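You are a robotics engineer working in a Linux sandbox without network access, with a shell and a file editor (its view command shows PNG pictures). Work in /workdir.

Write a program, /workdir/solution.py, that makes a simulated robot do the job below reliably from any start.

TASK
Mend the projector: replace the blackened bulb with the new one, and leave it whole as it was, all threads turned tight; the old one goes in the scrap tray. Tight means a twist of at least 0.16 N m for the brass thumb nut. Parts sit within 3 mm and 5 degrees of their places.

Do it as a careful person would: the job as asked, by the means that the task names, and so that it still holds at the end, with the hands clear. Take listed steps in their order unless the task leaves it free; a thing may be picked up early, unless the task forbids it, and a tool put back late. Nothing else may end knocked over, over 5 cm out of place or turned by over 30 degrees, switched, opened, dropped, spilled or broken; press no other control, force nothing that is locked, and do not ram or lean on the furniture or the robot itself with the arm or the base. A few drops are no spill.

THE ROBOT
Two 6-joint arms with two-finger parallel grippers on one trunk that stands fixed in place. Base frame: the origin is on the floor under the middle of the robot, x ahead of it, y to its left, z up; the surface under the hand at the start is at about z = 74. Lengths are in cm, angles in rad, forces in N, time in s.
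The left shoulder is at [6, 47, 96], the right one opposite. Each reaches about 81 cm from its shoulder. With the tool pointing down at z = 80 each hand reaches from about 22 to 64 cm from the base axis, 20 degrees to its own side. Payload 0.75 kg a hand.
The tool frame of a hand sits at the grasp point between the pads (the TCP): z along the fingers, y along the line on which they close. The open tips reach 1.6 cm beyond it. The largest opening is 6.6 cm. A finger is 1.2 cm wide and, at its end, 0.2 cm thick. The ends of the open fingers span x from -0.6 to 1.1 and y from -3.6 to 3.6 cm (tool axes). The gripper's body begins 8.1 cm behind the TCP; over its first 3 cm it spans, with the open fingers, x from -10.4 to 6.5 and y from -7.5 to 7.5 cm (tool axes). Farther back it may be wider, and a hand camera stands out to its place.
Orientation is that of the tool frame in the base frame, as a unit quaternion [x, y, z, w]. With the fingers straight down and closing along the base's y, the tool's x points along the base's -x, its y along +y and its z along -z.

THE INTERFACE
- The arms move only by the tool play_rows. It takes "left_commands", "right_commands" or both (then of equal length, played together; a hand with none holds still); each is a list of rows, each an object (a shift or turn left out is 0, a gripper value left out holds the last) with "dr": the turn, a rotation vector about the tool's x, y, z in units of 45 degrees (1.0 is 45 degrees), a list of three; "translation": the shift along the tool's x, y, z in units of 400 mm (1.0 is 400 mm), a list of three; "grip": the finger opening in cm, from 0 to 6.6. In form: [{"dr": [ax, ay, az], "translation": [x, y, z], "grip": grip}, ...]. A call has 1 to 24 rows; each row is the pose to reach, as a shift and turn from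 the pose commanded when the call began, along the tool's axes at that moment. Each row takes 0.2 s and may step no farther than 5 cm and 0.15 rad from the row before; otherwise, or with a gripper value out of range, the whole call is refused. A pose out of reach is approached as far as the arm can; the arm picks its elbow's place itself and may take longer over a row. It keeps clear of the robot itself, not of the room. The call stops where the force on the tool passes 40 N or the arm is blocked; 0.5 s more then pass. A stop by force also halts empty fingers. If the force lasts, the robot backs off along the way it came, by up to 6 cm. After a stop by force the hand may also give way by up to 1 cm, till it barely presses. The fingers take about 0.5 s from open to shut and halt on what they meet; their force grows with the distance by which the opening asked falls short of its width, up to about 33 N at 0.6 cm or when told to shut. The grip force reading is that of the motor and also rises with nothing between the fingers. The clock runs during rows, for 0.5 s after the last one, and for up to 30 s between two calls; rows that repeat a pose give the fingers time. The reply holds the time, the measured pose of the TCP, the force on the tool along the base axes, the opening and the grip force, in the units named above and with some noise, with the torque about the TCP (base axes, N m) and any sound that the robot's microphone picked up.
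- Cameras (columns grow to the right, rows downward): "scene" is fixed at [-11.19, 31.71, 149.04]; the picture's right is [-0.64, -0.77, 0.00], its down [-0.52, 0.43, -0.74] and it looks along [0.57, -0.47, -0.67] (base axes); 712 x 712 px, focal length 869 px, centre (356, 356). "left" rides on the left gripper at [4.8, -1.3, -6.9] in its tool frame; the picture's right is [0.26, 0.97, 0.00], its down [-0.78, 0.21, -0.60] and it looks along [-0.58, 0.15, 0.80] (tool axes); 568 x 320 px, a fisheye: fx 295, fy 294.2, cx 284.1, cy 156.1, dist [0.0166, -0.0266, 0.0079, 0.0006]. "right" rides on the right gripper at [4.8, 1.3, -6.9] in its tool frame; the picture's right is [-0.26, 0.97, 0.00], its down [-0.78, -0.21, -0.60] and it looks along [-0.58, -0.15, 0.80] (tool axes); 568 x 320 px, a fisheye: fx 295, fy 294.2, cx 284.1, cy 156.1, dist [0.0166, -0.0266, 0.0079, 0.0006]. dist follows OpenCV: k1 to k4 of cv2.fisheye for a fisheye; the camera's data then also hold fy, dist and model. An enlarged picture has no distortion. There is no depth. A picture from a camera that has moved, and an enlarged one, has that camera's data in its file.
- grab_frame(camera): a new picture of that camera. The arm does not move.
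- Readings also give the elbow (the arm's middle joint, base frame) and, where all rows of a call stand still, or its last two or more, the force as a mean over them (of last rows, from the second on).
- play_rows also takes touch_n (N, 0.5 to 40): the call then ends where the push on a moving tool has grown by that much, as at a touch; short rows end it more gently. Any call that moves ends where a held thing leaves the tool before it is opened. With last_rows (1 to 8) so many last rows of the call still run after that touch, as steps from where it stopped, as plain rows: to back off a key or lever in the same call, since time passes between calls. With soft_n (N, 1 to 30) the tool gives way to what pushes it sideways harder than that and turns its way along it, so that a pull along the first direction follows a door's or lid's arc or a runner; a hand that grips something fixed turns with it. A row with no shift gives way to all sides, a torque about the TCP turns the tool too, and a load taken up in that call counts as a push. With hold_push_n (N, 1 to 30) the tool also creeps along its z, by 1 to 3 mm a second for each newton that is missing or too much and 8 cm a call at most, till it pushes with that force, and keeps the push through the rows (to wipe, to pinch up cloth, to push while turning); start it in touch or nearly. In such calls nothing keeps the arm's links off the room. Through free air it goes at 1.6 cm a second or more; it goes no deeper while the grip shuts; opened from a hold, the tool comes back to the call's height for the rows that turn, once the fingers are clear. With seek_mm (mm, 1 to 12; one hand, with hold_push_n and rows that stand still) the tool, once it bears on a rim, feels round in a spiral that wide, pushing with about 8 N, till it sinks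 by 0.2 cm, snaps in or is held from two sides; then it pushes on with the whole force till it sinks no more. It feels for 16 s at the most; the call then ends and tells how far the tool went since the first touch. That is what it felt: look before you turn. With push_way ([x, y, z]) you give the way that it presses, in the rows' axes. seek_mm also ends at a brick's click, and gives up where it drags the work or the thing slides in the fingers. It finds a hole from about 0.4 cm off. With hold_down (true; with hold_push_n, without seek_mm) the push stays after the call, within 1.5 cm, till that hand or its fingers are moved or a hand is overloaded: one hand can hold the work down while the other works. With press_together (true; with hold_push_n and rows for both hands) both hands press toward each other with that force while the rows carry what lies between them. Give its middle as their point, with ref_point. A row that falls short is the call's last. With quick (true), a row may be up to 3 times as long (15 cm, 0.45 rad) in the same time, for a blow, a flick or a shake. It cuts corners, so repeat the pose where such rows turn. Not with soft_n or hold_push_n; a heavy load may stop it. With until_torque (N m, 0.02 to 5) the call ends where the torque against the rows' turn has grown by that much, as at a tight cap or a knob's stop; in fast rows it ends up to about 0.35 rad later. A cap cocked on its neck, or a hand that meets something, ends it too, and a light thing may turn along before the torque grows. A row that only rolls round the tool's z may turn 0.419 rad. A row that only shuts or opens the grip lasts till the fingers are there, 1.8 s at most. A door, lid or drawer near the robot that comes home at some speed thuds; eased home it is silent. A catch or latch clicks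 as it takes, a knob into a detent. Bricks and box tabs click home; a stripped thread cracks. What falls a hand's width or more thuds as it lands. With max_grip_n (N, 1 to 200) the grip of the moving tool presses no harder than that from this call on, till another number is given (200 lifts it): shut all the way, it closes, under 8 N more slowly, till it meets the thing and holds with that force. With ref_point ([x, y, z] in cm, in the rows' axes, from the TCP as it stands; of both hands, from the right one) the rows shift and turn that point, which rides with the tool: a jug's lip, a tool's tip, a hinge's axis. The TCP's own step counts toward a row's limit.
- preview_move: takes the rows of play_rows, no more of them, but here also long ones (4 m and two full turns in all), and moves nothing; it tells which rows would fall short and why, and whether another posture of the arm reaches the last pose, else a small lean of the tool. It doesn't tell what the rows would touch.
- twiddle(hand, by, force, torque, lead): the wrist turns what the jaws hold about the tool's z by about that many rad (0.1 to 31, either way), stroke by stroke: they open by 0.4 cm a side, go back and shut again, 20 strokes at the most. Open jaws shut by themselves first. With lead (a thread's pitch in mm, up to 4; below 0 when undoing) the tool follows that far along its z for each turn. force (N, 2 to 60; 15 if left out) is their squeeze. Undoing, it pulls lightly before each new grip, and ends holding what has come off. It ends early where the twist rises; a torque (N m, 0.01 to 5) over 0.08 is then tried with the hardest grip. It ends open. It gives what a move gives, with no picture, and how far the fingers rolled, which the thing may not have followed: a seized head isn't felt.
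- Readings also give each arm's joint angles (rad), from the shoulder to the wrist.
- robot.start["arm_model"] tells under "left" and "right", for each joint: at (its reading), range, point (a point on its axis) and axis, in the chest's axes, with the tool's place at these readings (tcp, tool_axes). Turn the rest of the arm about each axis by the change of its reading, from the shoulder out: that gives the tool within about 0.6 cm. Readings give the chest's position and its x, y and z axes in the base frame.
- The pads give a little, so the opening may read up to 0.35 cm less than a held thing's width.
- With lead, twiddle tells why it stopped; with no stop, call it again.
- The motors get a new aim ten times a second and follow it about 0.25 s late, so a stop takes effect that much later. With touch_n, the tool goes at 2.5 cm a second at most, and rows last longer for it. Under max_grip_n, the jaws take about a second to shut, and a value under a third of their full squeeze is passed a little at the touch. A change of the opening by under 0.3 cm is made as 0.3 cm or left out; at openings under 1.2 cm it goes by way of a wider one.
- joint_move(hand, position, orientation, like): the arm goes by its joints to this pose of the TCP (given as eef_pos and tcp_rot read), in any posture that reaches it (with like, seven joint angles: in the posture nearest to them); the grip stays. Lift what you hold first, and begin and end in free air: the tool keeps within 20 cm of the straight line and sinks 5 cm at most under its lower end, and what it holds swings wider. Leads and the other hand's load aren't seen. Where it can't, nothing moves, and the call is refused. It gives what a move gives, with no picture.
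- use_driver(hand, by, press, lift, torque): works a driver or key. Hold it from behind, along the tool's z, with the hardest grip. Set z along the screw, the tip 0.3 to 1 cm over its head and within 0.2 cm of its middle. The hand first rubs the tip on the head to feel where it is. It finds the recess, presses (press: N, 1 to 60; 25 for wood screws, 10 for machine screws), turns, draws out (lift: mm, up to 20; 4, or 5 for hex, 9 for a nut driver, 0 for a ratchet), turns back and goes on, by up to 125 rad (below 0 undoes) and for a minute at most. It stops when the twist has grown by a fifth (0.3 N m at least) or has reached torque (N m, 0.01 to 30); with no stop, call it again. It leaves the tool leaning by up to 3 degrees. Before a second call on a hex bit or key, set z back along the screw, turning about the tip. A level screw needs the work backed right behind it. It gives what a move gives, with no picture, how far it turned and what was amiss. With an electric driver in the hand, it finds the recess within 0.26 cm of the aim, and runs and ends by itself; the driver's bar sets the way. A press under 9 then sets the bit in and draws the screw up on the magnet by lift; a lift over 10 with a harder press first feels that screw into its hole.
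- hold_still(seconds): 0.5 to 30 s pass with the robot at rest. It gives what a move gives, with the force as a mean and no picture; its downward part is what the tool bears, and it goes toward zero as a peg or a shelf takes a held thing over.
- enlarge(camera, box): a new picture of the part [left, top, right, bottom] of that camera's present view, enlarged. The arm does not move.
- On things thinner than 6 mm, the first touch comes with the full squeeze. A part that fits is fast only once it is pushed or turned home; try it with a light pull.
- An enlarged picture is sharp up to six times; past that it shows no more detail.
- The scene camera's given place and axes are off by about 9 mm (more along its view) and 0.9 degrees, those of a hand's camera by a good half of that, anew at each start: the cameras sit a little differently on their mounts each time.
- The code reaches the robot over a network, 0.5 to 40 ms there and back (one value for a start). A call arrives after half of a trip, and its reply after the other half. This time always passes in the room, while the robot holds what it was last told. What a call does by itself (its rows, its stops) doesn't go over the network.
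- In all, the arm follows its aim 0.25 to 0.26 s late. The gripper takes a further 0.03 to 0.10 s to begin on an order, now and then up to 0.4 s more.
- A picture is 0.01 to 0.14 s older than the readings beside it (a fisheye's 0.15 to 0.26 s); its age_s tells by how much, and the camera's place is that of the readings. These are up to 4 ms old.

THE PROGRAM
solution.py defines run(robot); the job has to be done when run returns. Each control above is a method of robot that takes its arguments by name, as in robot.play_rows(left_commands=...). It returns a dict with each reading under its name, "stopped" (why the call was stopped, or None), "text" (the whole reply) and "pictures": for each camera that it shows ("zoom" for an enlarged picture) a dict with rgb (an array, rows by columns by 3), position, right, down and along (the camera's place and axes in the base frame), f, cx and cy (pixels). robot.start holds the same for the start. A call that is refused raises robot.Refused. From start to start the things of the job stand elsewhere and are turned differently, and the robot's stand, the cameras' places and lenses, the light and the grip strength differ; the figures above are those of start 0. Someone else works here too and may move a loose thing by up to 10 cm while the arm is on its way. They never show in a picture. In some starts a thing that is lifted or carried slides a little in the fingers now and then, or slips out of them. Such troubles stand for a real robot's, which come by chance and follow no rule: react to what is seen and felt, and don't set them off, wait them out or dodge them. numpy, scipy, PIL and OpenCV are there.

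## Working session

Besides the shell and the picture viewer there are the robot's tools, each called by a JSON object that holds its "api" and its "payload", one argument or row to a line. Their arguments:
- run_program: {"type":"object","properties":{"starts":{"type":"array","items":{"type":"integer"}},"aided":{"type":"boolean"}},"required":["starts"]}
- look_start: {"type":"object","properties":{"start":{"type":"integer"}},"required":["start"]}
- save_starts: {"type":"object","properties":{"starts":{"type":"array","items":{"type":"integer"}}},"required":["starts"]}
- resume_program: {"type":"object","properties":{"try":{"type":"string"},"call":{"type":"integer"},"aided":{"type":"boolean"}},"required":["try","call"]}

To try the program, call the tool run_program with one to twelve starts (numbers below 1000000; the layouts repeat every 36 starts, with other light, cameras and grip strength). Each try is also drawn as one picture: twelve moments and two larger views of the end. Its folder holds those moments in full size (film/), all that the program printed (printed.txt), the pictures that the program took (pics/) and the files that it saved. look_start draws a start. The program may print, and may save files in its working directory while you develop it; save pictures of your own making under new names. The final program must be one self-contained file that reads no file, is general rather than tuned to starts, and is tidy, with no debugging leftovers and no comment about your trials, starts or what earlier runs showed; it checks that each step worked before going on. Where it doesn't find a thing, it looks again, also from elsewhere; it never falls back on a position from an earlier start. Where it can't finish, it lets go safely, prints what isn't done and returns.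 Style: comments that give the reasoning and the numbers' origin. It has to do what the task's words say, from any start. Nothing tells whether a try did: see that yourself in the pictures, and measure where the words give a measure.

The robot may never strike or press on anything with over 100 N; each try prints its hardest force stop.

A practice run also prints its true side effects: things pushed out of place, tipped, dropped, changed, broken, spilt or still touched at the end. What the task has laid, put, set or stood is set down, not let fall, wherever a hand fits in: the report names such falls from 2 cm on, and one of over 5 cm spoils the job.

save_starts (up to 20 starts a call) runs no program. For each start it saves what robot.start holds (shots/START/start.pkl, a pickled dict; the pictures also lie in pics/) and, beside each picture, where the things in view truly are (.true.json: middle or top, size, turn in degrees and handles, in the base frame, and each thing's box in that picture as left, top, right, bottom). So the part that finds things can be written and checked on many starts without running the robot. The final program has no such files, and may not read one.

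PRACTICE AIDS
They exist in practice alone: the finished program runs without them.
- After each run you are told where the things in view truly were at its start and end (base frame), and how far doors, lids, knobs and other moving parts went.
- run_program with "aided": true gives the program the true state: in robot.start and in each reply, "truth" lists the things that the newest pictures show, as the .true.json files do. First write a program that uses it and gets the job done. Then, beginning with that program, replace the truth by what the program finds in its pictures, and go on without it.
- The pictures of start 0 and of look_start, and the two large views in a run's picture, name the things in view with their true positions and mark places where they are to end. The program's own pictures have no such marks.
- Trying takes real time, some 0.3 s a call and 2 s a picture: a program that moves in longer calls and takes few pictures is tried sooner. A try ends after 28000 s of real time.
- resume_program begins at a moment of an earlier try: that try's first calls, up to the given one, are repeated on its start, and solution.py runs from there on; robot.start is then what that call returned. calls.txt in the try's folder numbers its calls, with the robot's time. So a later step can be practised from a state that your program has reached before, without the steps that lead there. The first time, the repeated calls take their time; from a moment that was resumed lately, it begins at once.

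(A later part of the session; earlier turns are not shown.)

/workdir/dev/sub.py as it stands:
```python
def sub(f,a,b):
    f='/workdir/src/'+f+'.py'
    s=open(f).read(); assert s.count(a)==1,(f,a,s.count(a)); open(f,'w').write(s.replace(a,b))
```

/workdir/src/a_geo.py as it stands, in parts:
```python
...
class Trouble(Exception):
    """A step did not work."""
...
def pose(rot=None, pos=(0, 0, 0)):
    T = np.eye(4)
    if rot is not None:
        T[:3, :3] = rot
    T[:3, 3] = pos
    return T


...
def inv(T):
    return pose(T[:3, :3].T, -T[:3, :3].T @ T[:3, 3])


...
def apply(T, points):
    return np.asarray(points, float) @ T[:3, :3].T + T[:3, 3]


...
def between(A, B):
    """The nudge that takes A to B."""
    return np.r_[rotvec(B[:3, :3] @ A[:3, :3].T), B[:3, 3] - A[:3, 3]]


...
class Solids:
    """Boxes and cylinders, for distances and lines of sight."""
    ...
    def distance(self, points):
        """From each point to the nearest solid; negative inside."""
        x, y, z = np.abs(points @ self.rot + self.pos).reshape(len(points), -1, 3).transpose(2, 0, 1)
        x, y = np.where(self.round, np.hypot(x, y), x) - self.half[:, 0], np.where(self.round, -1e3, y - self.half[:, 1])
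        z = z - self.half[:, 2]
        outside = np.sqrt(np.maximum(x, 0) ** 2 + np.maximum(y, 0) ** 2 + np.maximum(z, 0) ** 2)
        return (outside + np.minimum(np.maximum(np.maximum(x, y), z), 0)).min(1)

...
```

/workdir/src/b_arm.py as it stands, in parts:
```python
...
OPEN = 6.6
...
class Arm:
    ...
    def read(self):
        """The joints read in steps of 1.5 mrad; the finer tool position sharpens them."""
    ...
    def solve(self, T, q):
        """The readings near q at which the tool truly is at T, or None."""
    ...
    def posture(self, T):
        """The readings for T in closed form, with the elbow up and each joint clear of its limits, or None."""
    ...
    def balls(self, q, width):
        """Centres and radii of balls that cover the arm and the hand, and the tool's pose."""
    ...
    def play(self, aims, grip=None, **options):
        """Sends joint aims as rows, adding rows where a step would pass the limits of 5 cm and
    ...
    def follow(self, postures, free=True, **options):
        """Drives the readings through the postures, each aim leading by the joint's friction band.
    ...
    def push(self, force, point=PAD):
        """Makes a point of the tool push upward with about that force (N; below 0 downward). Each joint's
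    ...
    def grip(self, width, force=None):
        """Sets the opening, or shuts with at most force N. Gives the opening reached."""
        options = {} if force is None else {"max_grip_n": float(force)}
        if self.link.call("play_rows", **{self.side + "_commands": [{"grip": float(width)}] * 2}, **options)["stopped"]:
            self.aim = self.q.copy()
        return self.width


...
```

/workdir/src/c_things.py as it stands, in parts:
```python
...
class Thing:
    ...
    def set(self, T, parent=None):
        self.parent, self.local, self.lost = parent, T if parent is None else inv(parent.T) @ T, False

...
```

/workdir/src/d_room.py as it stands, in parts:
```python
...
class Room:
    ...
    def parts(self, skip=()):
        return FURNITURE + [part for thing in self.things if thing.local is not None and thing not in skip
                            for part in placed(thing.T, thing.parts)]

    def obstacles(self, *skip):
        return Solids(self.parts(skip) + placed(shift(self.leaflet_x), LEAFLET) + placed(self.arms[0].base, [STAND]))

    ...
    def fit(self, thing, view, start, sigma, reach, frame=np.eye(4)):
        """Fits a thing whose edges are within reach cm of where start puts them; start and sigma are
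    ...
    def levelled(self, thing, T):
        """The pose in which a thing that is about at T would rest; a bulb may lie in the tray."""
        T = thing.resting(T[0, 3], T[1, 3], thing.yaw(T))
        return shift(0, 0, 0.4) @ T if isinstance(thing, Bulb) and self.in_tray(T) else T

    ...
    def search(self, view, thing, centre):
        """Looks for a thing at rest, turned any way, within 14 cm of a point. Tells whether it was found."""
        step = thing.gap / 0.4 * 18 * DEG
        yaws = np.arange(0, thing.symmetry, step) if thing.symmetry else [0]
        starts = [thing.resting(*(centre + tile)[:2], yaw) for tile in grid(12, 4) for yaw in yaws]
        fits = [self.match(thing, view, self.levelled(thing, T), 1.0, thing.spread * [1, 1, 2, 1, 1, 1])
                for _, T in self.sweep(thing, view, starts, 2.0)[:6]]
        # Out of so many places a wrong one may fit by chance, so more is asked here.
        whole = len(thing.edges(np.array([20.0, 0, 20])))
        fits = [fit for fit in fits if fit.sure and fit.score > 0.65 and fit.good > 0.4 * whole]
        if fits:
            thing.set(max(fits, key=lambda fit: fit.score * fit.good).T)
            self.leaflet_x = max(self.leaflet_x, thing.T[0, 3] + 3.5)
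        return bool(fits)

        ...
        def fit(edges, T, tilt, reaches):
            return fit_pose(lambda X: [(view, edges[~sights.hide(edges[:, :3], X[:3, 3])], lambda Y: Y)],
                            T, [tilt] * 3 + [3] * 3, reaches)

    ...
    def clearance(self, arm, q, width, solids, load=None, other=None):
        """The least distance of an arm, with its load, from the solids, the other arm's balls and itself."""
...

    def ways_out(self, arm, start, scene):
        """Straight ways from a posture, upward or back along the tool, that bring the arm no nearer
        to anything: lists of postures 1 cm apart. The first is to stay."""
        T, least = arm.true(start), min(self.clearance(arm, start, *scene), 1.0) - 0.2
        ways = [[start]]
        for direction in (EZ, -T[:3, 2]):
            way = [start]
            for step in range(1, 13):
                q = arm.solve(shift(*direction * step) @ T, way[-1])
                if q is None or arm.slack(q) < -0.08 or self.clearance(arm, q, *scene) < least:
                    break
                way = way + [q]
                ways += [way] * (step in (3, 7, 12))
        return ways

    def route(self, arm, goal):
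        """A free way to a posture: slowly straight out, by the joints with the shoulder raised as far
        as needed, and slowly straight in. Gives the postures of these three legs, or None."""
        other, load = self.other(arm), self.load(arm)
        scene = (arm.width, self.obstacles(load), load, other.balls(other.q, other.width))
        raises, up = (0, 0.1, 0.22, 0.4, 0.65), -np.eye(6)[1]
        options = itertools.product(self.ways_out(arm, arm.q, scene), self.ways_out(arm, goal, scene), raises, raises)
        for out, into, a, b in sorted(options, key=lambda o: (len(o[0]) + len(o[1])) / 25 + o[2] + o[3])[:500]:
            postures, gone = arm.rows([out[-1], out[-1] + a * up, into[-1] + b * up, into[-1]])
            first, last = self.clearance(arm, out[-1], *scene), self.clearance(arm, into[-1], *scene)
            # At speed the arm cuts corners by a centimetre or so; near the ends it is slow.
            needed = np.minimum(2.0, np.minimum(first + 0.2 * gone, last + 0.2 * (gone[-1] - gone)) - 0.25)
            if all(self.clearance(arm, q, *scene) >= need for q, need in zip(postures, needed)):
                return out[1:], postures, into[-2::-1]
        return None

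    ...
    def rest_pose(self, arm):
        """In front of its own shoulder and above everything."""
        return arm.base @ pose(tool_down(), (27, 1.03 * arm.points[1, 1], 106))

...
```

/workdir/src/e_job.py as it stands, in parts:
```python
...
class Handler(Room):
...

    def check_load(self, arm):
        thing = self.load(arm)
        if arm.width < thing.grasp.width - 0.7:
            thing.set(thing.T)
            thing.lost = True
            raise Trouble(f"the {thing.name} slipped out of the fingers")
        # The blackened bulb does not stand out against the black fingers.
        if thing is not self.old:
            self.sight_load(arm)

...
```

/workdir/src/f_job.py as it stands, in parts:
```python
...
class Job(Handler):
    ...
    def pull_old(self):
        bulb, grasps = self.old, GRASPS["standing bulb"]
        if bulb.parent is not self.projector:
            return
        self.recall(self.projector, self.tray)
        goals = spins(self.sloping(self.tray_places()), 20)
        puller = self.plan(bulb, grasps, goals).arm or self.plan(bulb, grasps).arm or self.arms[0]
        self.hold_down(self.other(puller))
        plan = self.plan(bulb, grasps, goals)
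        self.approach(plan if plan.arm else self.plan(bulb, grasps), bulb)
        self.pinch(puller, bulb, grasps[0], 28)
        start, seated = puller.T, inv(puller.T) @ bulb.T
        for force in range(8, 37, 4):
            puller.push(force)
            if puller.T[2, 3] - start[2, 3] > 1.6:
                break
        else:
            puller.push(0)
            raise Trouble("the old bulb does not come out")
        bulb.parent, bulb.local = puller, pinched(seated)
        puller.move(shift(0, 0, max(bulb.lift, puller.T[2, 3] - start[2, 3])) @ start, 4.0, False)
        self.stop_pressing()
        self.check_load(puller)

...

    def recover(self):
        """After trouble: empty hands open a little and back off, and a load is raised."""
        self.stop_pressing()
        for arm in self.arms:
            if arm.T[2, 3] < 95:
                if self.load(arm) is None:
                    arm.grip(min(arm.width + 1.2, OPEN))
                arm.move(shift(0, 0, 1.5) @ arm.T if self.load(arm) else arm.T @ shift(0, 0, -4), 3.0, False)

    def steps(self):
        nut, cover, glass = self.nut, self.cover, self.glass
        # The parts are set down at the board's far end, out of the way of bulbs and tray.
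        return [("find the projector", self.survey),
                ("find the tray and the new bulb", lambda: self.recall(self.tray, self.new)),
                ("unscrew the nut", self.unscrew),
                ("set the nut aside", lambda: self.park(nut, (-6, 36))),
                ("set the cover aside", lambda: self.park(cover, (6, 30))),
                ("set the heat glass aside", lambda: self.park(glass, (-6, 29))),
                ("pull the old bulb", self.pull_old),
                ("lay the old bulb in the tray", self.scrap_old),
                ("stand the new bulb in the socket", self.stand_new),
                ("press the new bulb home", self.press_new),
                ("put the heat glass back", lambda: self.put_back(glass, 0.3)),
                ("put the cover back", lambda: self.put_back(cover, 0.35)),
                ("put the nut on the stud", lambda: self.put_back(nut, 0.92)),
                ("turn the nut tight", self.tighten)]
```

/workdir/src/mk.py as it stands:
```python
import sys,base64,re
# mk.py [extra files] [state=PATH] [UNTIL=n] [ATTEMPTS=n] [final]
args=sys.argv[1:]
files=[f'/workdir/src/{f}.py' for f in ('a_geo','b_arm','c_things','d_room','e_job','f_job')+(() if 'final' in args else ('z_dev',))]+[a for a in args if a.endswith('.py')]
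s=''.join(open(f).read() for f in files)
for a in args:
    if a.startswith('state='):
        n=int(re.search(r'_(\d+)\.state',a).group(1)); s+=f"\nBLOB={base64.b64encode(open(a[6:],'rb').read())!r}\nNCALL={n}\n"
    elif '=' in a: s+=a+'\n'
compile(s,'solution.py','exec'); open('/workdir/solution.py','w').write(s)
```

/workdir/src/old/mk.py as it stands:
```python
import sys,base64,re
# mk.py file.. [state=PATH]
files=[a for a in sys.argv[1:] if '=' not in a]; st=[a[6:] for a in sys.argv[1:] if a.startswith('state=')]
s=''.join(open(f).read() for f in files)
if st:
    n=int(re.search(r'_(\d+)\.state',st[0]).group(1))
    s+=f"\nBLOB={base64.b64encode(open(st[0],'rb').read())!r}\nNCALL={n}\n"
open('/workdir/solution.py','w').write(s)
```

View /workdir/pics/a.jpg

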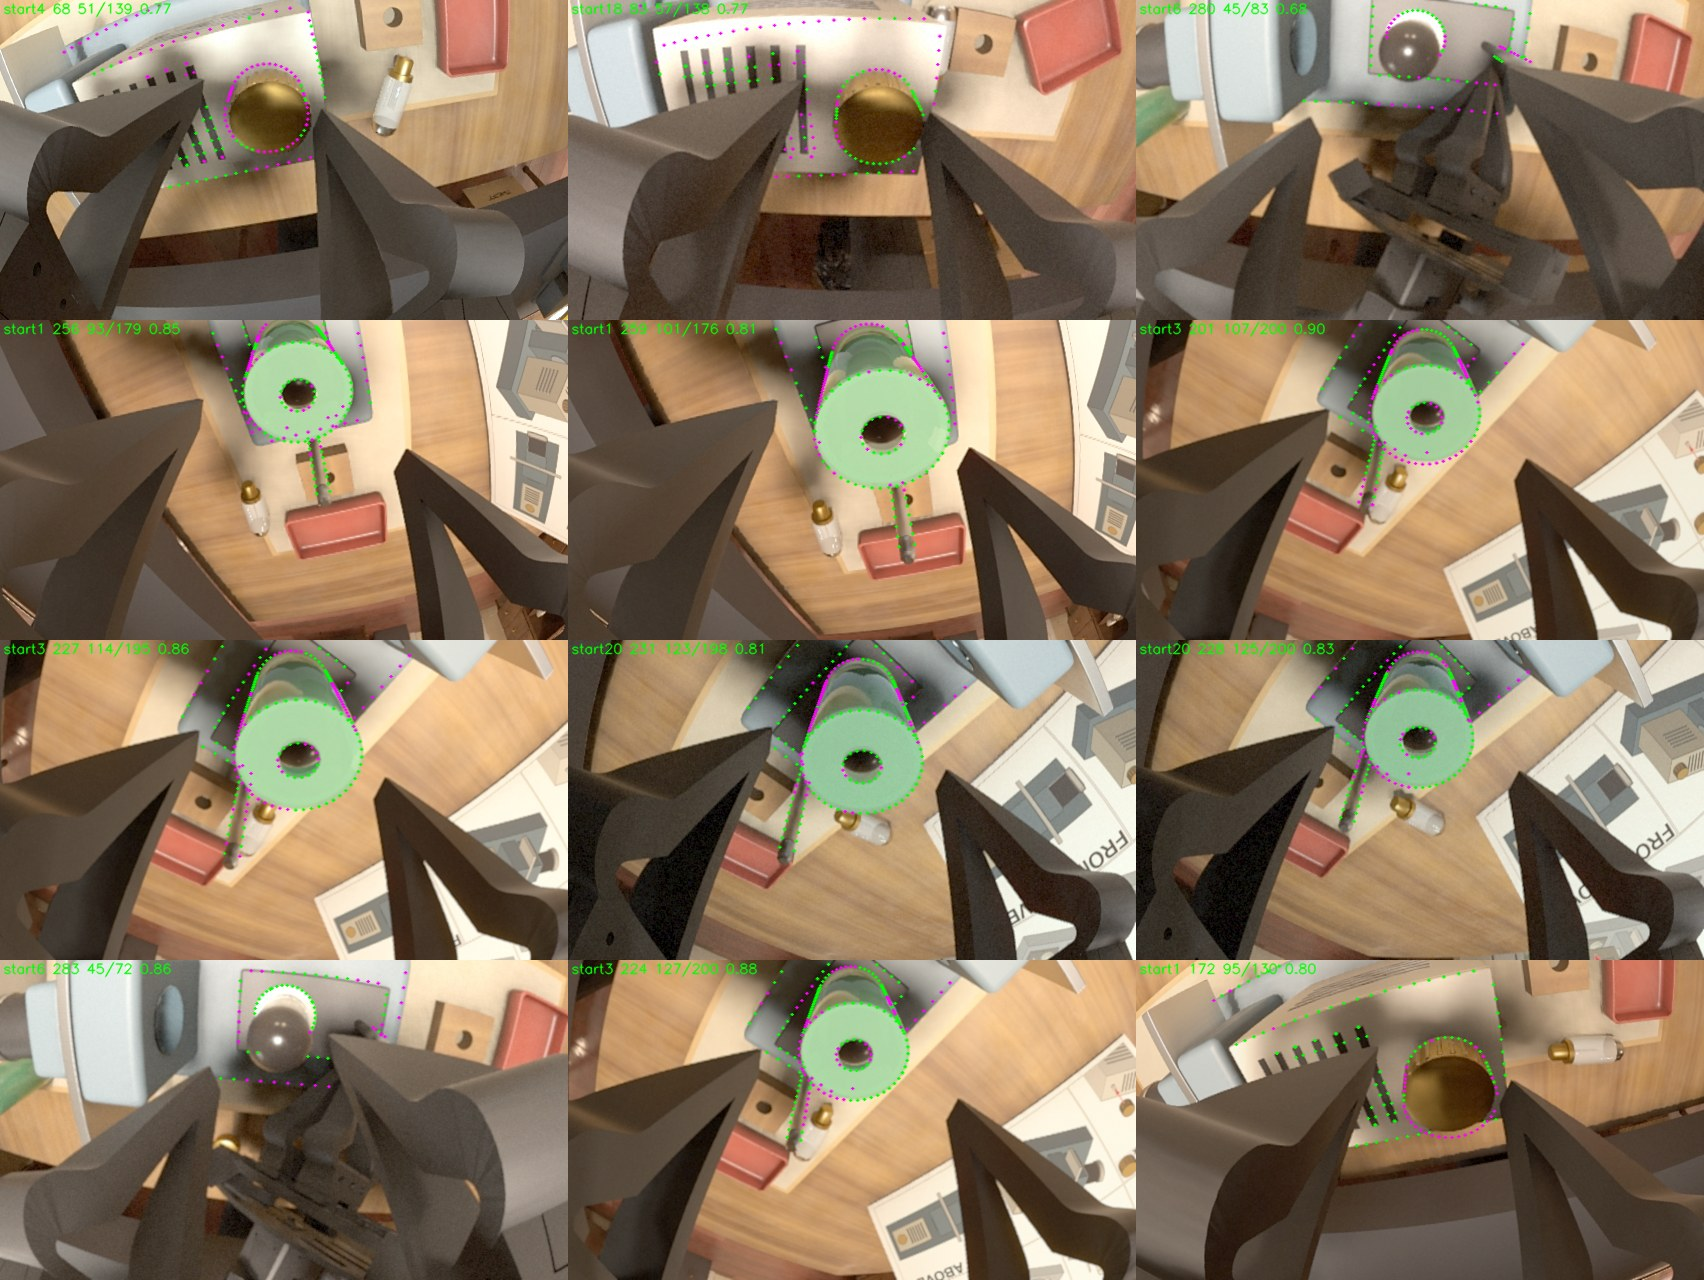

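```bash
cd /workdir && cat > /tmp/e2.py <<'E'
exec(open('dev/sub.py').read())
sub('f_job','''        start, seated = puller.T, inv(puller.T) @ bulb.T
        for force in range(8, 37, 4):
            puller.push(force)
            if puller.T[2, 3] - start[2, 3] > 1.6:''','''        start, seated, self.link.heard = puller.T, inv(puller.T) @ bulb.T, ""
        for force in range(8, 37, 4):
            puller.push(force)
            if "pop" in self.link.heard or puller.T[2, 3] - start[2, 3] > 1.6:''')
old=open('src/f_job.py').read(); a=old.index('    def recover(self'); b=old.index('    def steps(')
new='''    def recover(self):
        """After trouble: notes what has slipped out, opens the empty hands a little and backs off."""
        self.pressing = None
        for arm in self.arms:
            arm.play([arm.q + arm.band.mean(0)])
            if self.load(arm) and not self.holds(arm):
                self.lose(self.load(arm))
            if self.load(arm) is None and arm.width < OPEN - 0.3:
                arm.grip(min(arm.width + 1.2, OPEN))
        for arm in self.arms:
            ways = [way for way in self.ways_out(arm, arm.q, self.scene(arm)) if len(way) == 4]
            if ways and arm.T[2, 3] < 95:
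                arm.follow(ways[0 if self.load(arm) else -1], False)

'''
open('src/f_job.py','w').write(old[:a]+new+old[b:])
sub('d_room','''        other, load = self.other(arm), self.load(arm)
        scene = (arm.width, self.obstacles(load), load, other.balls(other.q, other.width))
        raises, up = (0, 0.1, 0.22, 0.4, 0.65), -np.eye(6)[1]
''','''        scene, raises, up = self.scene(arm), (0, 0.1, 0.22, 0.4, 0.65), -np.eye(6)[1]
''')
sub('d_room','''    def ways_out(self''','''    def scene(self, arm):
        """The arguments of clearance for an arm as things stand."""
        other, load = self.other(arm), self.load(arm)
        return arm.width, self.obstacles(load), load, other.balls(other.q, other.width)

    def ways_out(self''')
sub('e_job','''    def check_load(self, arm):
        thing = self.load(arm)
        if arm.width < thing.grasp.width - 0.7:
            thing.set(thing.T)
            thing.lost = True
            raise Trouble(f"the {thing.name} slipped out of the fingers")''','''    def holds(self, arm):
        return arm.width > self.load(arm).grasp.width - 0.7

    def lose(self, thing):
        """Notes that a thing has fallen: back into its seat if it was right above it, else anywhere."""
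        seat = self.projector.T @ thing.seat
        if np.hypot(*between(seat, thing.T)[3:5]) < 0.6 and thing.T[2, 3] - seat[2, 3] < thing.lift + 1:
            thing.set(seat, self.projector)
        else:
            thing.set(self.levelled(thing, thing.T))
            thing.lost = True

    def check_load(self, arm):
        thing = self.load(arm)
        if not self.holds(arm):
            raise Trouble(f"the {thing.name} slipped out of the fingers")''')
sub('d_room','''        fits = [fit for fit in fits if fit.sure and fit.score > 0.65 and fit.good > 0.4 * whole]
''','''        others = Solids(self.parts([t for t in self.things if t.lost or thing in (t, t.parent)]))
        fits = [fit for fit in fits if fit.sure and fit.score > 0.65 and fit.good > 0.4 * whole
                and others.distance(apply(fit.T, thing.points)).min() > -0.6]
''')
E
python3 /tmp/e2.py; cat > dev/r1.py <<'E'
exec(open('/workdir/dev/o.py').read().rsplit("\nif __name__",1)[0])
for run,call,side in (('016_start1',275,0),('016_start6',302,1),('016_start6',302,0)):
    L=pickle.load(open(f'/workdir/runs/{run}/log.pkl','rb'))
    c=max(i+1 for i,e in enumerate(L[:call]) if e[2]['pictures'])
    v,room,N=next(load(run,[c]))
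    for a in room.arms:
        e=L[call-1][2]['est'][a.side]; a.q=e['q']; a.width=e['width']; a.base=np.eye(4); a.base=e['T']@inv(a.T)
    a=room.arms[side]
    T=room.rest_pose(a) if run[-1]=='6' else pose(a.T[:3,:3],(-6.8,29.8,84.6))
    g=a.solve(T,a.posture(T)); t=time.time(); r=room.route(a,g)
    print(run,c,a.side,getattr(room.load(a),'name',None),a.T[:3,3],room.clearance(a,a.q,*room.scene(a)),r and [len(x) for x in r],time.time()-t)
E
python3 dev/r1.py
```

```text
016_start1 275 left heat glass [-0.29  4.22 96.35] 1.6246675014376082 [0, 17, 7] 1.4500043392181396
016_start6 283 right None [-0.66  4.18 89.91] 0.6693766295355689 [0, 34, 0] 0.10400176048278809
016_start6 283 left None [-6.77  2.16 83.02] 0.7710770366772028 [12, 28, 0] 0.5235378742218018
```

```bash
cd /workdir && python3 src/mk.py UNTIL=13
```

```text
(no output)
```

{"api": "run_program", "payload": {
  "starts": [3,20,1,6,18,4],
  "aided": true
}}

```text
start 3: the program ran to its end; ended at 1118 s after 513 calls; force stops 0; side effects: none; picture: runs/017_start3/film.png
truly, at the start (base frame, cm): louvred cover middle [41.7, 17.9, 84.3], turned -90.0 degrees; new bulb middle [47.6, 5.0, 76.3], turned 10.0 degrees; brass thumb nut middle [41.7, 15.1, 89.9], turned -90.0 degrees; scrap tray top [41.7, -2.8, 75.4], turned -90.0 degrees; scrap tray middle [41.7, -2.8, 76.1], turned -90.0 degrees; projector middle [41.7, 24.9, 82.6], turned -90.0 degrees; short lap board middle [41.7, 23.5, 75.4], turned -90.0 degrees
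truly, at the end (base frame, cm): green heat glass middle [35.2, 45.0, 79.3], turned -30.0 degrees; louvred cover middle [44.8, 48.0, 79.9], turned -90.0 degrees; new bulb middle [41.9, 19.4, 84.2], turned 77.0 degrees; brass thumb nut middle [35.5, 51.0, 75.7], turned -80.0 degrees; blackened bulb middle [41.6, -3.2, 76.6], turned -91.0 degrees; scrap tray top [41.5, -2.6, 75.4], turned -90.0 degrees; scrap tray middle [41.5, -2.6, 76.1], turned -90.0 degrees; projector middle [41.8, 24.8, 82.6], turned -90.0 degrees; short lap board middle [41.8, 23.4, 75.4], turned -90.0 degrees
trouble press the new bulb home the new bulb is not where it was
trouble press the new bulb home the projector is nowhere to be seen
trouble press the new bulb home the projector is nowhere to be seen

start 20: the program ran to its end; ended at 746 s after 342 calls; force stops 0; side effects: none; picture: runs/017_start20/film.png
truly, at the start (base frame, cm): louvred cover middle [36.7, 17.9, 84.3], turned -90.0 degrees; new bulb middle [47.2, 8.9, 76.0], turned -35.0 degrees; brass thumb nut middle [36.7, 15.1, 89.9], turned -90.0 degrees; scrap tray top [39.4, -3.8, 75.4], turned -84.0 degrees; scrap tray middle [39.4, -3.8, 76.1], turned -84.0 degrees; projector middle [36.7, 24.9, 82.6], turned -90.0 degrees; projector leaflet middle [60.1, 34.2, 87.3], turned -84.0 degrees; short lap board middle [36.7, 23.5, 75.4], turned -90.0 degrees
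truly, at the end (base frame, cm): green heat glass middle [30.2, 45.1, 79.3], turned -31.0 degrees; louvred cover middle [39.9, 48.0, 79.9], turned -90.0 degrees; new bulb middle [29.6, 2.6, 76.2], turned 179.0 degrees; brass thumb nut middle [30.5, 51.1, 75.7], turned -18.0 degrees; blackened bulb middle [39.1, -4.3, 76.7], turned 96.0 degrees; scrap tray top [39.5, -3.9, 75.4], turned -84.0 degrees; scrap tray middle [39.5, -3.9, 76.1], turned -84.0 degrees; short lap board middle [36.8, 23.4, 75.4], turned -90.0 degrees; projector middle [36.8, 24.8, 82.6], turned -90.0 degrees; projector leaflet middle [60.1, 34.2, 87.3], turned -84.0 degrees
trouble stand the new bulb in the socket the new bulb is not where it was
trouble stand the new bulb in the socket the new bulb is not where it was
trouble stand the new bulb in the socket the new bulb is not where it was

start 1: the program ran to its end; ended at 1016 s after 496 calls; force stops 0; side effects: none; picture: runs/017_start1/film.png
truly, at the start (base frame, cm): louvred cover middle [36.7, 7.9, 84.3], turned -90.0 degrees; new bulb middle [28.4, -7.2, 76.3], turned -7.0 degrees; brass thumb nut middle [36.7, 5.1, 89.9], turned -90.0 degrees; scrap tray top [36.7, -12.8, 75.4], turned -90.0 degrees; projector middle [36.7, 14.9, 82.6], turned -90.0 degrees; scrap tray middle [36.7, -12.8, 76.1], turned -90.0 degrees; short lap board middle [36.7, 13.5, 75.4], turned -90.0 degrees
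truly, at the end (base frame, cm): green heat glass middle [30.3, 35.0, 79.3], turned 63.0 degrees; louvred cover middle [40.0, 38.1, 79.9], turned -135.0 degrees; new bulb middle [36.8, 9.4, 84.2], turned -105.0 degrees; brass thumb nut middle [30.5, 41.2, 75.7], turned -79.0 degrees; blackened bulb middle [36.9, -9.9, 76.7], turned 75.0 degrees; scrap tray top [36.6, -11.2, 75.4], turned -96.0 degrees; projector middle [36.8, 14.8, 82.6], turned -90.0 degrees; short lap board middle [36.8, 13.4, 75.4], turned -90.0 degrees; projector leaflet middle [63.9, 4.6, 87.3], turned -76.0 degrees
trouble stand the new bulb in the socket the fingers met something 1.3 cm short of the new bulb
trouble stand the new bulb in the socket the fingers met something 1.3 cm short of the new bulb
trouble press the new bulb home the new bulb is not where it was
trouble press the new bulb home the projector is nowhere to be seen
trouble press the new bulb home the projector is nowhere to be seen

start 6: the program ran to its end; ended at 1094 s after 506 calls; force stops 0; side effects: none; picture: runs/017_start6/film.png
truly, at the start (base frame, cm): louvred cover middle [41.7, -2.1, 84.3], turned -90.0 degrees; new bulb middle [36.7, -13.1, 76.2], turned -38.0 degrees; brass thumb nut middle [41.7, -4.9, 89.9], turned -90.0 degrees; scrap tray top [41.7, -22.8, 75.4], turned -90.0 degrees; projector middle [41.7, 4.9, 82.6], turned -90.0 degrees; short lap board middle [41.7, 3.5, 75.4], turned -90.0 degrees; scrap tray middle [41.7, -22.8, 76.1], turned -90.0 degrees
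truly, at the end (base frame, cm): green heat glass middle [35.5, 25.0, 79.3], turned -1.0 degrees; louvred cover middle [45.0, 27.9, 79.9], turned -90.0 degrees; new bulb middle [41.7, -0.5, 84.2], turned -132.0 degrees; brass thumb nut middle [27.7, 3.7, 74.8], turned -78.0 degrees; blackened bulb middle [42.0, -22.6, 76.7], turned 91.0 degrees; scrap tray top [41.7, -22.7, 75.4], turned -90.0 degrees; projector middle [41.7, 5.0, 82.6], turned -90.0 degrees; short lap board middle [41.7, 3.5, 75.4], turned -90.0 degrees; projector leaflet middle [68.8, -8.4, 87.3], turned -98.0 degrees; scrap tray middle [41.7, -22.7, 76.1], turned -90.0 degrees
trouble press the new bulb home the new bulb is not where it was
trouble press the new bulb home the projector is nowhere to be seen
trouble press the new bulb home the projector is nowhere to be seen

start 18: the program ran to its end; ended at 1346 s after 604 calls; force stops 0; side effects: none; picture: runs/017_start18/film.png
truly, at the start (base frame, cm): louvred cover middle [51.7, 12.9, 84.3], turned -90.0 degrees; new bulb middle [50.8, 4.3, 76.2], turned -91.0 degrees; brass thumb nut middle [51.7, 10.1, 89.9], turned -90.0 degrees; scrap tray top [54.2, -9.1, 75.4], turned 33.0 degrees; projector middle [51.7, 19.9, 82.6], turned -90.0 degrees; scrap tray middle [54.2, -9.1, 76.1], turned 33.0 degrees; short lap board middle [51.7, 18.5, 75.4], turned -90.0 degrees
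truly, at the end (base frame, cm): green heat glass middle [45.5, 40.1, 79.3], turned 31.0 degrees; louvred cover middle [55.0, 43.1, 79.9], turned 45.0 degrees; new bulb middle [51.6, 14.3, 84.2], turned -172.0 degrees; brass thumb nut middle [45.4, 46.2, 75.7], turned -159.0 degrees; blackened bulb middle [53.5, -10.2, 76.7], turned -149.0 degrees; scrap tray top [54.0, -9.5, 75.4], turned 33.0 degrees; projector middle [51.7, 19.7, 82.6], turned -90.0 degrees; short lap board middle [51.8, 18.4, 75.4], turned -90.0 degrees; scrap tray middle [54.0, -9.5, 76.1], turned 33.0 degrees; projector leaflet middle [80.5, 14.1, 87.3], turned -99.0 degrees
trouble unscrew the nut the left arm was stopped in row 15 (left hand): the held thing left the tool; the commanded pose is now the measured one
trouble unscrew the nut the left arm cannot reach [-0.2  0.4 95.2]
trouble press the new bulb home the new bulb is not where it was
trouble press the new bulb home the projector is nowhere to be seen
trouble press the new bulb home the projector is nowhere to be seen

start 4: the program ran to its end; ended at 546 s after 242 calls; force stops 0; side effects: none; picture: runs/017_start4/film.png
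truly, at the start (base frame, cm): louvred cover middle [41.7, 2.9, 84.3], turned -90.0 degrees; new bulb middle [34.5, -9.2, 76.3], turned -111.0 degrees; brass thumb nut middle [41.7, 0.1, 89.9], turned -90.0 degrees; scrap tray top [41.7, -17.8, 75.4], turned -90.0 degrees; projector middle [41.7, 9.9, 82.6], turned -90.0 degrees; scrap tray middle [41.7, -17.8, 76.1], turned -90.0 degrees; short lap board middle [41.7, 8.5, 75.4], turned -90.0 degrees; projector leaflet middle [65.0, -1.9, 87.3], turned -90.0 degrees
truly, at the end (base frame, cm): louvred cover middle [41.6, 1.0, 84.3], turned -80.0 degrees; new bulb middle [33.9, -14.0, 76.3], turned 4.0 degrees; brass thumb nut middle [38.2, -8.5, 76.3], turned 70.0 degrees; scrap tray top [41.8, -18.0, 75.4], turned -90.0 degrees; projector middle [40.4, 7.9, 82.6], turned -80.0 degrees; short lap board middle [41.8, 8.3, 75.4], turned -90.0 degrees; scrap tray middle [41.8, -18.0, 76.1], turned -90.0 degrees; projector leaflet middle [65.0, -1.9, 87.3], turned -90.0 degrees
trouble unscrew the nut the left arm was stopped in row 19 (left hand): the held thing left the tool; the commanded pose is now the measured one
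trouble unscrew the nut the fingers shut to 0.0 cm on the nut
trouble unscrew the nut the fingers shut to 0.6 cm on the nut
```

```bash
cd /workdir; sed -n '/===== 8/,$p' runs/017_start3/trace.txt | cut -c1-210 | head -60
```

```text
[320 650s] ===== 8 stand the new bulb in the socket
[320 650s] plan new bulb 6.8 0.3s ('right', 'lean 65', array([0.18, 0.03, 1.42]))
[320 650s] plan new bulb 6.3 3.2s ('left', 'lean 105', array([0.19, 0.  , 0.35]))
[323 666s] travel left [ 5.81 -9.35 81.58] q [ 0.72  0.87  1.02  0.19  1.09 -0.8 ] err [ 0.11 -0.32  0.27] 0.3s
[324 666s]  match new bulb OK 52 64 0.88 d [ 0.04 -0.03 -0.05] [0.03 0.01 1.15] TRUE [  5.9 -10.1  76.3] y10 t90 err [ 0.05  0.03 -0.1 ]
[327 670s]  match new bulb OK 60 73 0.86 d [-0.01  0.03  0.02] [-0.04 -0.01 -0.21] TRUE [  5.9 -10.1  76.3] y10 t90 err [ 0.05  0.06 -0.03]
[334 678s]  advance left [  6.01 -10.41  77.64] short -0.04 F [-5.7  6.2  2.6] err [ 0.07  0.05 -0.05]
[335 680s] pinch new bulb 2.37 pad in thing [0.24 0.07 0.44]
[337 682s]  load new bulb OK 47 56 0.81 d [-0.07  0.    0.03] [-0.07 -0.26 -0.78] w 2.37 TRUE [  5.9 -10.1  78.3] y10 t90 err [0.01 0.15 0.05]
[339 683s]  load new bulb OK 42 55 0.84 d [-0.01  0.02  0.02] [-0.02  0.08 -0.23] w 2.37 TRUE [  5.8 -10.   78.4] y10 t91 err [ 0.03  0.13 -0.01]
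[341 693s] travel left [-13.42  -2.47  79.1 ] q [ 1.1   0.54  1.77 -0.32  0.97  2.06] err [ 0.12 -0.12  0.18] 0.2s
[342 693s]  load new bulb OK 39 54 0.66 d [ 0.    0.   -0.02] [ 0.   -0.16  0.05] w 2.37 TRUE [-13.5  -2.7  77.9] y134 t90 err [-0.09 -0.15  0.05]
[350 704s]  advance left [-13.41  -2.46  75.78] short 0.83 F [-2.6  5.1 10.2] err [ 0.08 -0.03  0.83]
[354 709s]  match new bulb OK 57 70 0.91 d [-0.49  0.45  0.04] [-0.02  0.02 -0.4 ] TRUE [-14.   -2.2  75.2] y134 t90 err [-0.12 -0.08  0.09]
[354 709s] plan new bulb 2.4 0.4s ('left', 'lean 78', array([ 0.2 , -0.  ,  0.26]))
[357 723s] travel left [-13.4   -1.58  80.66] q [ 0.87  0.45  1.87  0.28  0.88 -1.7 ] err [-0.07  0.12 -0.18] 0.2s
[358 723s]  match new bulb OK 57 75 0.74 d [0.18 0.11 0.02] [ 0.01 -0.01  0.  ] TRUE [-14.   -2.2  75.2] y134 t90 err [0.06 0.03 0.07]
[361 727s]  match new bulb OK 50 72 0.57 d [-0.06 -0.22 -0.08] [ 0.01 -0.01 -0.54] TRUE [-14.   -2.2  75.2] y134 t90 err [ 0.01 -0.2  -0.03]
[367 735s]  advance left [-13.89  -2.29  76.53] short -0.01 F [-1.6  1.4  1.6] err [ 0.08  0.07 -0.03]
[368 737s] pinch new bulb 2.37 pad in thing [0.23 0.   0.25]
[370 739s]  load new bulb OK 33 51 0.60 d [ 0.06  0.   -0.06] [-0.05 -0.56 -0.72] w 2.37 TRUE [-13.9  -2.3  77.8] y134 t90 err [-0.03 -0.09 -0.02]
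[373 752s] travel left [-1.13  4.24 87.27] q [ 1.06  0.54  2.2  -1.97  1.25 -0.4 ] err [ 0.12  0.02 -0.  ] 3.5s
[374 752s]  load new bulb NO 23 47 0.41 d [0. 0. 0.] [0. 0. 0.] w 2.37 TRUE [ 0.   4.3 87.2] y80 t1 err [ 0.27 -0.02  0.  ]
[375 752s]  match projector OK 49 63 0.98 d [ 0.02 -0.02 -0.06] [-0.08  0.07 -3.17] TRUE [ 0.1  9.7 82.6] y-90 t0 err [ 0.54  0.03 -0.07]
[383 762s]  advance left [-0.86  4.3  86.  ] short 0.05 F [-0.4  2.1  1.5] err [ 0.   -0.06  0.05]
[390 772s]  advance left [-0.86  4.3  83.6 ] short 1.79 F [-5.1  3.7  6.6] err [0.01 0.   1.79]
[391 772s]  load new bulb NO 29 47 0.37 d [0. 0. 0.] [0. 0. 0.] w 2.37 TRUE [ 0.2  4.2 85.3] y77 t1 err [0.22 0.04 0.04]
[399 785s]  advance left [-0.7  4.3 83.6] short 1.96 F [-4.8  3.9 10.5] err [ 0.11 -0.07  1.96]
[400 785s]  load new bulb NO 26 47 0.38 d [0. 0. 0.] [0. 0. 0.] w 2.37 TRUE [ 0.4  4.2 85.5] y77 t1 err [ 0.29 -0.02  0.02]
[413 806s]  advance left [-0.78  4.44 83.6 ] short 0.69 F [-7.2  4.6  8.6] err [-0.05 -0.12  0.69]
[414 806s]  load new bulb NO 22 37 0.37 d [0. 0. 0.] [0. 0. 0.] w 2.37 TRUE [ 0.2  4.3 84.2] y77 t1 err [ 0.24 -0.05  0.05]
[416 809s] ===== 9 press the new bulb home
[416 809s] plan new bulb 2.3 0.3s ('left', 'lean 1', array([ 0. , -0. ,  1.4]))
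[418 817s] travel left [ 0.32  3.94 92.05] q [ 0.66  0.41  1.48  0.01  1.28 -0.98] err [-0.2  -0.41  0.02] 0.6s
[420 819s]  match projector NO 111 159 0.40 d [-0.08  0.04  0.14] [-0.25 -0.02  2.36] TRUE [ 0.1  9.7 82.6] y-90 t0 err [0.05 0.09 0.1 ]
[420 819s]  seated new bulb [0.03 0.01 0.21] TRUE [ 0.2  4.3 84.2] y77 t0 err [ 0.24 -0.05  0.05]
[420 819s] TROUBLE the new bulb is not where it was
[425 829s] travel left [-15.33  33.28 106.  ] q [-0.07 -0.5   2.03 -0.    1.64 -0.08] err [-0.26  0.03  0.1 ] 0.1s
[427 836s] travel right [-4.98 -8.95 94.53] q [1.05 0.79 0.77 0.   1.3  0.04] err [-0.34  0.26 -0.02] 0.1s
[429 838s]  match projector NO 57 164 0.40 d [-0.63 -0.25 -0.02] [-0.03 -0.03 -6.14] TRUE [ 0.1  9.7 82.6] y-90 t0 err [ -0.59 -17.84  -0.02]
[429 838s]  match projector NO 40 196 0.25 d [-0.27 -0.21  0.01] [-0.02 -0.04 -1.41] TRUE [ 0.1  9.7 82.6] y-90 t0 err [ 4.11 13.75  0.01]
[429 838s]  match projector NO 41 176 0.33 d [ 0.32 -0.02  0.01] [-0.05 -0.06  7.49] TRUE [ 0.1  9.7 82.6] y-90 t0 err [ 2.11 -6.63  0.02]
[429 838s]  match projector NO 93 193 0.42 d [ 0.19 -0.03 -0.05] [-0.04  0.13  2.41] TRUE [ 0.1  9.7 82.6] y-90 t0 err [-0.09  0.48 -0.06]
[429 838s]  match projector NO 54 164 0.40 d [-0.63 -0.89 -0.02] [-0.01 -0.04 -6.05] TRUE [ 0.1  9.7 82.6] y-90 t0 err [ -0.57 -17.84  -0.02]
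[429 838s]  match projector NO 44 176 0.33 d [-0.23  0.02 -0.  ] [-0.05 -0.07  6.59] TRUE [ 0.1  9.7 82.6] y-90 t0 err [ 2.06 -6.65  0.01]
[429 838s] search projector False [ 0.23 -0.06 75.  ] 2.9s 
[430 845s] travel right [  0.04 -10.73  94.26] q [ 0.93  0.67  1.06  0.09  0.92 -1.5 ] err [-0.07 -0.   -1.09] 0.1s
[431 845s]  match projector NO 140 209 0.35 d [-0.03 -0.06  0.08] [ 0.23 -0.14  0.38] TRUE [ 0.1  9.7 82.6] y-90 t0 err [0.03 0.45 0.12]
[431 845s]  match projector NO 44 199 0.29 d [-0.11  0.11  0.  ] [ 0.01 -0.08  0.32] TRUE [ 0.1  9.7 82.6] y-90 t0 err [ 5.33 -5.12  0.02]
[431 845s]  match projector NO 61 193 0.29 d [-0.02  0.75  0.11] [ 0.1  -0.11 -0.01] TRUE [ 0.1  9.7 82.6] y-90 t0 err [ 0.11 -6.73  0.13]
[431 845s]  match projector NO 18 79 0.23 d [ 0.53 -1.01  0.  ] [ 0.   -0.02  7.74] TRUE [ 0.1  9.7 82.6] y-90 t0 err [  1.98 -11.52   0.  ]
[431 845s]  match projector NO 49 177 0.34 d [-0.16  0.05  0.  ] [-0.01  0.01  0.05] TRUE [ 0.1  9.7 82.6] y-90 t0 err [-0.52 13.05  0.  ]
[431 845s]  match projector NO 68 210 0.28 d [ 0.03  0.2  -0.06] [-0.02 -0.18  0.17] TRUE [ 0.1  9.7 82.6] y-90 t0 err [-2.43  3.28 -0.06]
[431 845s] search projector False [ 0.23 -0.06 75.  ] 3.0s 
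[433 855s] travel right [-8.98 -5.44 94.26] q [ 1.13  0.66  1.06 -0.04  0.93  1.54] err [ 0.1  -0.24 -0.22] 0.1s
[434 855s]  match projector NO 60 166 0.36 d [-0.27 -0.23 -0.03] [ 0.11 -0.04  1.63] TRUE [ 0.1  9.7 82.6] y-90 t0 err [  0.14 -10.83  -0.05]
[434 855s]  match projector NO 72 167 0.47 d [ 0.16  0.18 -0.05] [0.09 0.07 3.45] TRUE [ 0.1  9.7 82.6] y-90 t0 err [-0.29  0.2  -0.03]
[434 855s]  match projector NO 47 164 0.38 d [0.82 0.28 0.01] [  0.03   0.05 -10.55] TRUE [ 0.1  9.7 82.6] y-90 t0 err [  0.78 -10.72   0.  ]
[434 855s]  match projector NO 43 171 0.37 d [ 0.03  0.03 -0.03] [0.03 0.08 0.85] TRUE [ 0.1  9.7 82.6] y-90 t0 err [ 7.25  8.84 -0.03]
[434 855s]  match projector NO 42 154 0.28 d [-0.27  0.04 -0.01] [-0.03 -0.1   1.27] TRUE [ 0.1  9.7 82.6] y-90 t0 err [ 0.08 -6.56 -0.  ]
```

```bash
cd /workdir && sed -n '/===== 2/,$p' runs/017_start4/trace.txt | grep -v "seated" | cut -c1-200 | tail -62
```

```text
[47 114s] travel left [-0.46  0.4  94.84] q [ 0.92  0.85  0.63 -0.01  1.57 -2.84] err [-0.3  -0.37 -0.52] 0.1s
[48 114s]  match projector OK 172 198 0.93 d [ 0.18 -0.09  0.04] [ 0.01 -0.39 -0.37] TRUE [ 0.   9.8 82.6] y-90 t0 err [ 0.22 -0.09  0.04]
[51 117s]  match projector OK 132 150 0.94 d [-0.05  0.03  0.05] [ 0.02 -0.28 -0.02] TRUE [ 0.   9.8 82.6] y-90 t0 err [ 0.18 -0.06  0.05]
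[55 122s]  advance left [-0.34  0.28 91.34] short -0.12 F [-7.6  9.2 -0.9] err [ 0.02  0.06 -0.13]
[56 122s]  match projector OK 108 137 0.93 d [0.03 0.01 0.01] [ 0.14 -0.26 -0.1 ] TRUE [ 0.   9.8 82.6] y-90 t0 err [ 0.24 -0.06  0.04]
[57 124s] pinch nut 2.52 pad in thing [-0.03  0.02  0.61]
[59 135s]  spun left 2.843 lag 0.013 F [ 2.5 -2.8  6. ] M [-0.1   0.11 -0.06] w 2.46
[63 143s]  match projector OK 116 139 0.94 d [ 0.06 -0.03  0.04] [ 0.04 -0.45  0.1 ] TRUE [ 0.   9.8 82.6] y-90 t0 err [ 0.27 -0.08  0.05]
[69 152s] pinch nut 2.5 pad in thing [-0.13  0.02  0.41]
[71 162s]  spun left 2.844 lag 0.012 F [-4.8  5.1 -4.2] M [ 0.08 -0.09  0.01] w 2.48
[75 170s]  match projector OK 124 142 0.90 d [-0.1  -0.01  0.04] [ 0.04 -0.34 -0.18] TRUE [ 0.   9.8 82.6] y-90 t0 err [ 0.2  -0.1   0.04]
[79 176s] pinch nut 2.5 pad in thing [ 0.01 -0.04  0.69]
[81 186s]  spun left 2.847 lag 0.009 F [-7.9  9.9 -9.9] M [-0.05 -0.12 -0.02] w 2.48
[85 194s]  match projector OK 119 146 0.92 d [-0.18 -0.    0.01] [ 0.13 -0.33 -0.59] TRUE [-0.1  9.7 82.6] y-91 t0 err [ 0.22 -0.    0.04]
[87 198s] pinch nut 2.52 pad in thing [ 0.03 -0.03  0.6 ]
[89 208s]  spun left 2.848 lag 0.008 F [ 6.6 -8.6  2.7] M [ 0.03 -0.07 -0.02] w 2.52
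[93 216s]  match projector OK 128 147 0.94 d [-0.01 -0.01  0.03] [ 0.13 -0.38 -0.03] TRUE [-0.1  9.7 82.6] y-91 t0 err [ 0.22 -0.02  0.06]
[96 221s] pinch nut 2.54 pad in thing [ 0.04 -0.01  0.63]
[98 232s]  spun left 2.847 lag 0.009 F [ 3.1 -4.  -2. ] M [ 0.12  0.09 -0.05] w 2.51
[102 240s]  match projector OK 125 145 0.89 d [-0.05  0.    0.04] [ 0.02 -0.34 -0.06] TRUE [-0.1  9.8 82.6] y-91 t0 err [ 0.18 -0.11  0.04]
[107 248s] pinch nut 2.54 pad in thing [-0.16  0.09  0.38]
[109 258s]  spun left 2.843 lag 0.009 F [ 7.3 -9.7  3.7] M [ 0.16  0.06 -0.06] w 2.51
[113 266s]  match projector OK 130 149 0.89 d [-0.02 -0.    0.04] [ 0.09 -0.38 -0.05] TRUE [-0.2  9.7 82.6] y-91 t0 err [ 0.26 -0.02  0.06]
[118 274s] pinch nut 2.54 pad in thing [-0.02  0.02  0.68]
[120 284s]  spun left 2.852 lag 0.001 F [-3.5  3.5 -3.8] M [-0.13 -0.16  0.01] w 2.52
[124 292s]  match projector OK 127 154 0.90 d [-0.08  0.01  0.  ] [-0.04 -0.09 -0.08] TRUE [-0.2  9.7 82.6] y-91 t0 err [ 0.21 -0.01 -0.  ]
[127 297s] pinch nut 2.52 pad in thing [ 0.07 -0.1   0.72]
[129 307s]  spun left 2.848 lag 0.006 F [ 4.1 -5.2 -0.2] M [ 0.17  0.05 -0.03] w 2.51
[133 315s]  match projector OK 107 147 0.91 d [-0.03  0.01  0.01] [ 0.11 -0.01  0.08] TRUE [-0.2  9.7 82.6] y-91 t0 err [ 0.17 -0.    0.03]
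[139 325s] pinch nut 2.54 pad in thing [-0.01 -0.01  0.65]
[141 335s]  spun left 2.848 lag 0.003 F [-3.   3.5  0.4] M [-0.15 -0.13  0.  ] w 2.51
[145 343s]  match projector OK 114 143 0.88 d [-0.01  0.03  0.03] [ 0.18 -0.34 -0.23] TRUE [-0.2  9.8 82.6] y-91 t0 err [ 0.19 -0.07  0.07]
[151 352s] pinch nut 2.54 pad in thing [-0.   -0.03  0.59]
[153 362s]  spun left 2.852 lag 0.001 F [ 3.7 -4.3  0.8] M [ 0.08 -0.01 -0.03] w 2.52
[157 370s]  match projector OK 113 147 0.93 d [ 0.06 -0.01  0.04] [ 0.02 -0.47  0.09] TRUE [-0.2  9.8 82.6] y-91 t0 err [ 0.22 -0.07  0.05]
[159 374s] pinch nut 2.54 pad in thing [-0.04 -0.    0.6 ]
[161 384s] STOP play_rows stopped in row 19 (left hand): the held thing left the tool; the commanded pose is now the measured one
[161 384s] TROUBLE the left arm was stopped in row 19 (left hand): the held thing left the tool; the commanded pose is now the measured one
[162 384s] STOP play_rows stopped in row 2 (left hand): the held thing left the tool; the commanded pose is now the measured one
[168 400s] travel left [-0.79  0.31 95.5 ] q [ 0.92  0.83  0.64  0.01  1.57 -2.85] err [-0.21 -0.03 -0.13] 0.1s
[170 402s]  match projector OK 189 214 0.93 d [ 0.33 -0.61  0.06] [ 0.11 -0.22  3.23] TRUE [-0.4  9.1 82.6] y-88 t0 err [0.21 0.01 0.08]
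[173 407s]  match projector OK 134 150 0.95 d [0.02 0.   0.04] [ 0.26 -0.26 -0.3 ] TRUE [-0.4  9.1 82.6] y-88 t0 err [0.28 0.01 0.08]
[182 419s]  advance left [-0.36 -0.36 91.95] short -0.13 F [ 1.2 -1.1  1.8] err [ 0.12  0.02 -0.13]
[183 419s]  match projector OK 115 141 0.94 d [0.02 0.02 0.04] [ 0.29 -0.28 -0.17] TRUE [-0.4  9.1 82.6] y-88 t0 err [0.32 0.03 0.08]
[185 423s] pinch nut 2.54 pad in thing [ 0.03 -0.06  0.58]
[187 433s]  spun left 2.850 lag 0.001 F [ 5.  -6.8  1.2] M [ 0.16  0.01 -0.02] w 2.52
[191 441s]  match projector OK 111 149 0.90 d [-0.02 -0.03  0.05] [ 0.18 -0.27  0.21] TRUE [-0.4  9.1 82.6] y-88 t0 err [0.27 0.   0.08]
[197 450s] pinch nut 2.54 pad in thing [0.04 0.   1.04]
[199 460s]  spun left 2.854 lag -0.001 F [-1.3  1.3 -1.2] M [-0.03  0.03  0.  ] w 2.52
[203 468s]  match projector OK 119 154 0.93 d [ 0.02 -0.04  0.02] [-0.1  -0.38  0.12] TRUE [-0.4  9.1 82.6] y-88 t0 err [ 0.27 -0.02  0.  ]
[205 472s] pinch nut 2.52 pad in thing [ 0.03 -0.03  0.67]
[207 482s]  spun left 2.845 lag 0.008 F [-6.4  9.9  7. ] M [-0.21 -0.06 -0.02] w 0.51
[211 491s]  match projector OK 150 204 0.65 d [ 0.22 -0.27  0.04] [ 0.08 -0.23  8.4 ] TRUE [-1.3  7.8 82.6] y-80 t0 err [-0.03  0.85  0.05]
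[214 495s] heard: thud
[217 501s] TROUBLE the fingers shut to 0.0 cm on the nut
[223 516s] travel left [-15.28  48.26 105.4 ] q [-0.1  -0.48  2.04  0.03  1.61 -0.13] err [0.02 0.12 0.03] 0.1s
[225 524s] travel right [ 0.14 -1.58 95.58] q [ 0.92  0.84  0.6  -0.04  1.61  2.86] err [-0.12 -0.05 -0.25] 0.1s
[226 524s]  match projector OK 133 187 0.59 d [-0.05 -0.82 -0.04] [-0.05 -0.09  0.14] TRUE [-1.3  7.8 82.6] y-80 t0 err [-0.1   0.03 -0.05]
[229 527s]  match projector OK 123 177 0.58 d [ 0.03  0.02 -0.03] [-0.05 -0.2  -0.05] TRUE [-1.3  7.8 82.6] y-80 t0 err [-0.06  0.05 -0.04]
[232 531s]  advance right [ 0.2  -2.26 92.05] short -0.03 F [2.2 2.8 2.7] err [-0.13 -0.14 -0.04]
[233 531s]  match projector OK 108 161 0.58 d [-0.05  0.02 -0.04] [-0.04 -0.04  0.07] TRUE [-1.3  7.8 82.6] y-80 t0 err [-0.12  0.07 -0.05]
[238 541s] TROUBLE the fingers shut to 0.6 cm on the nut
```

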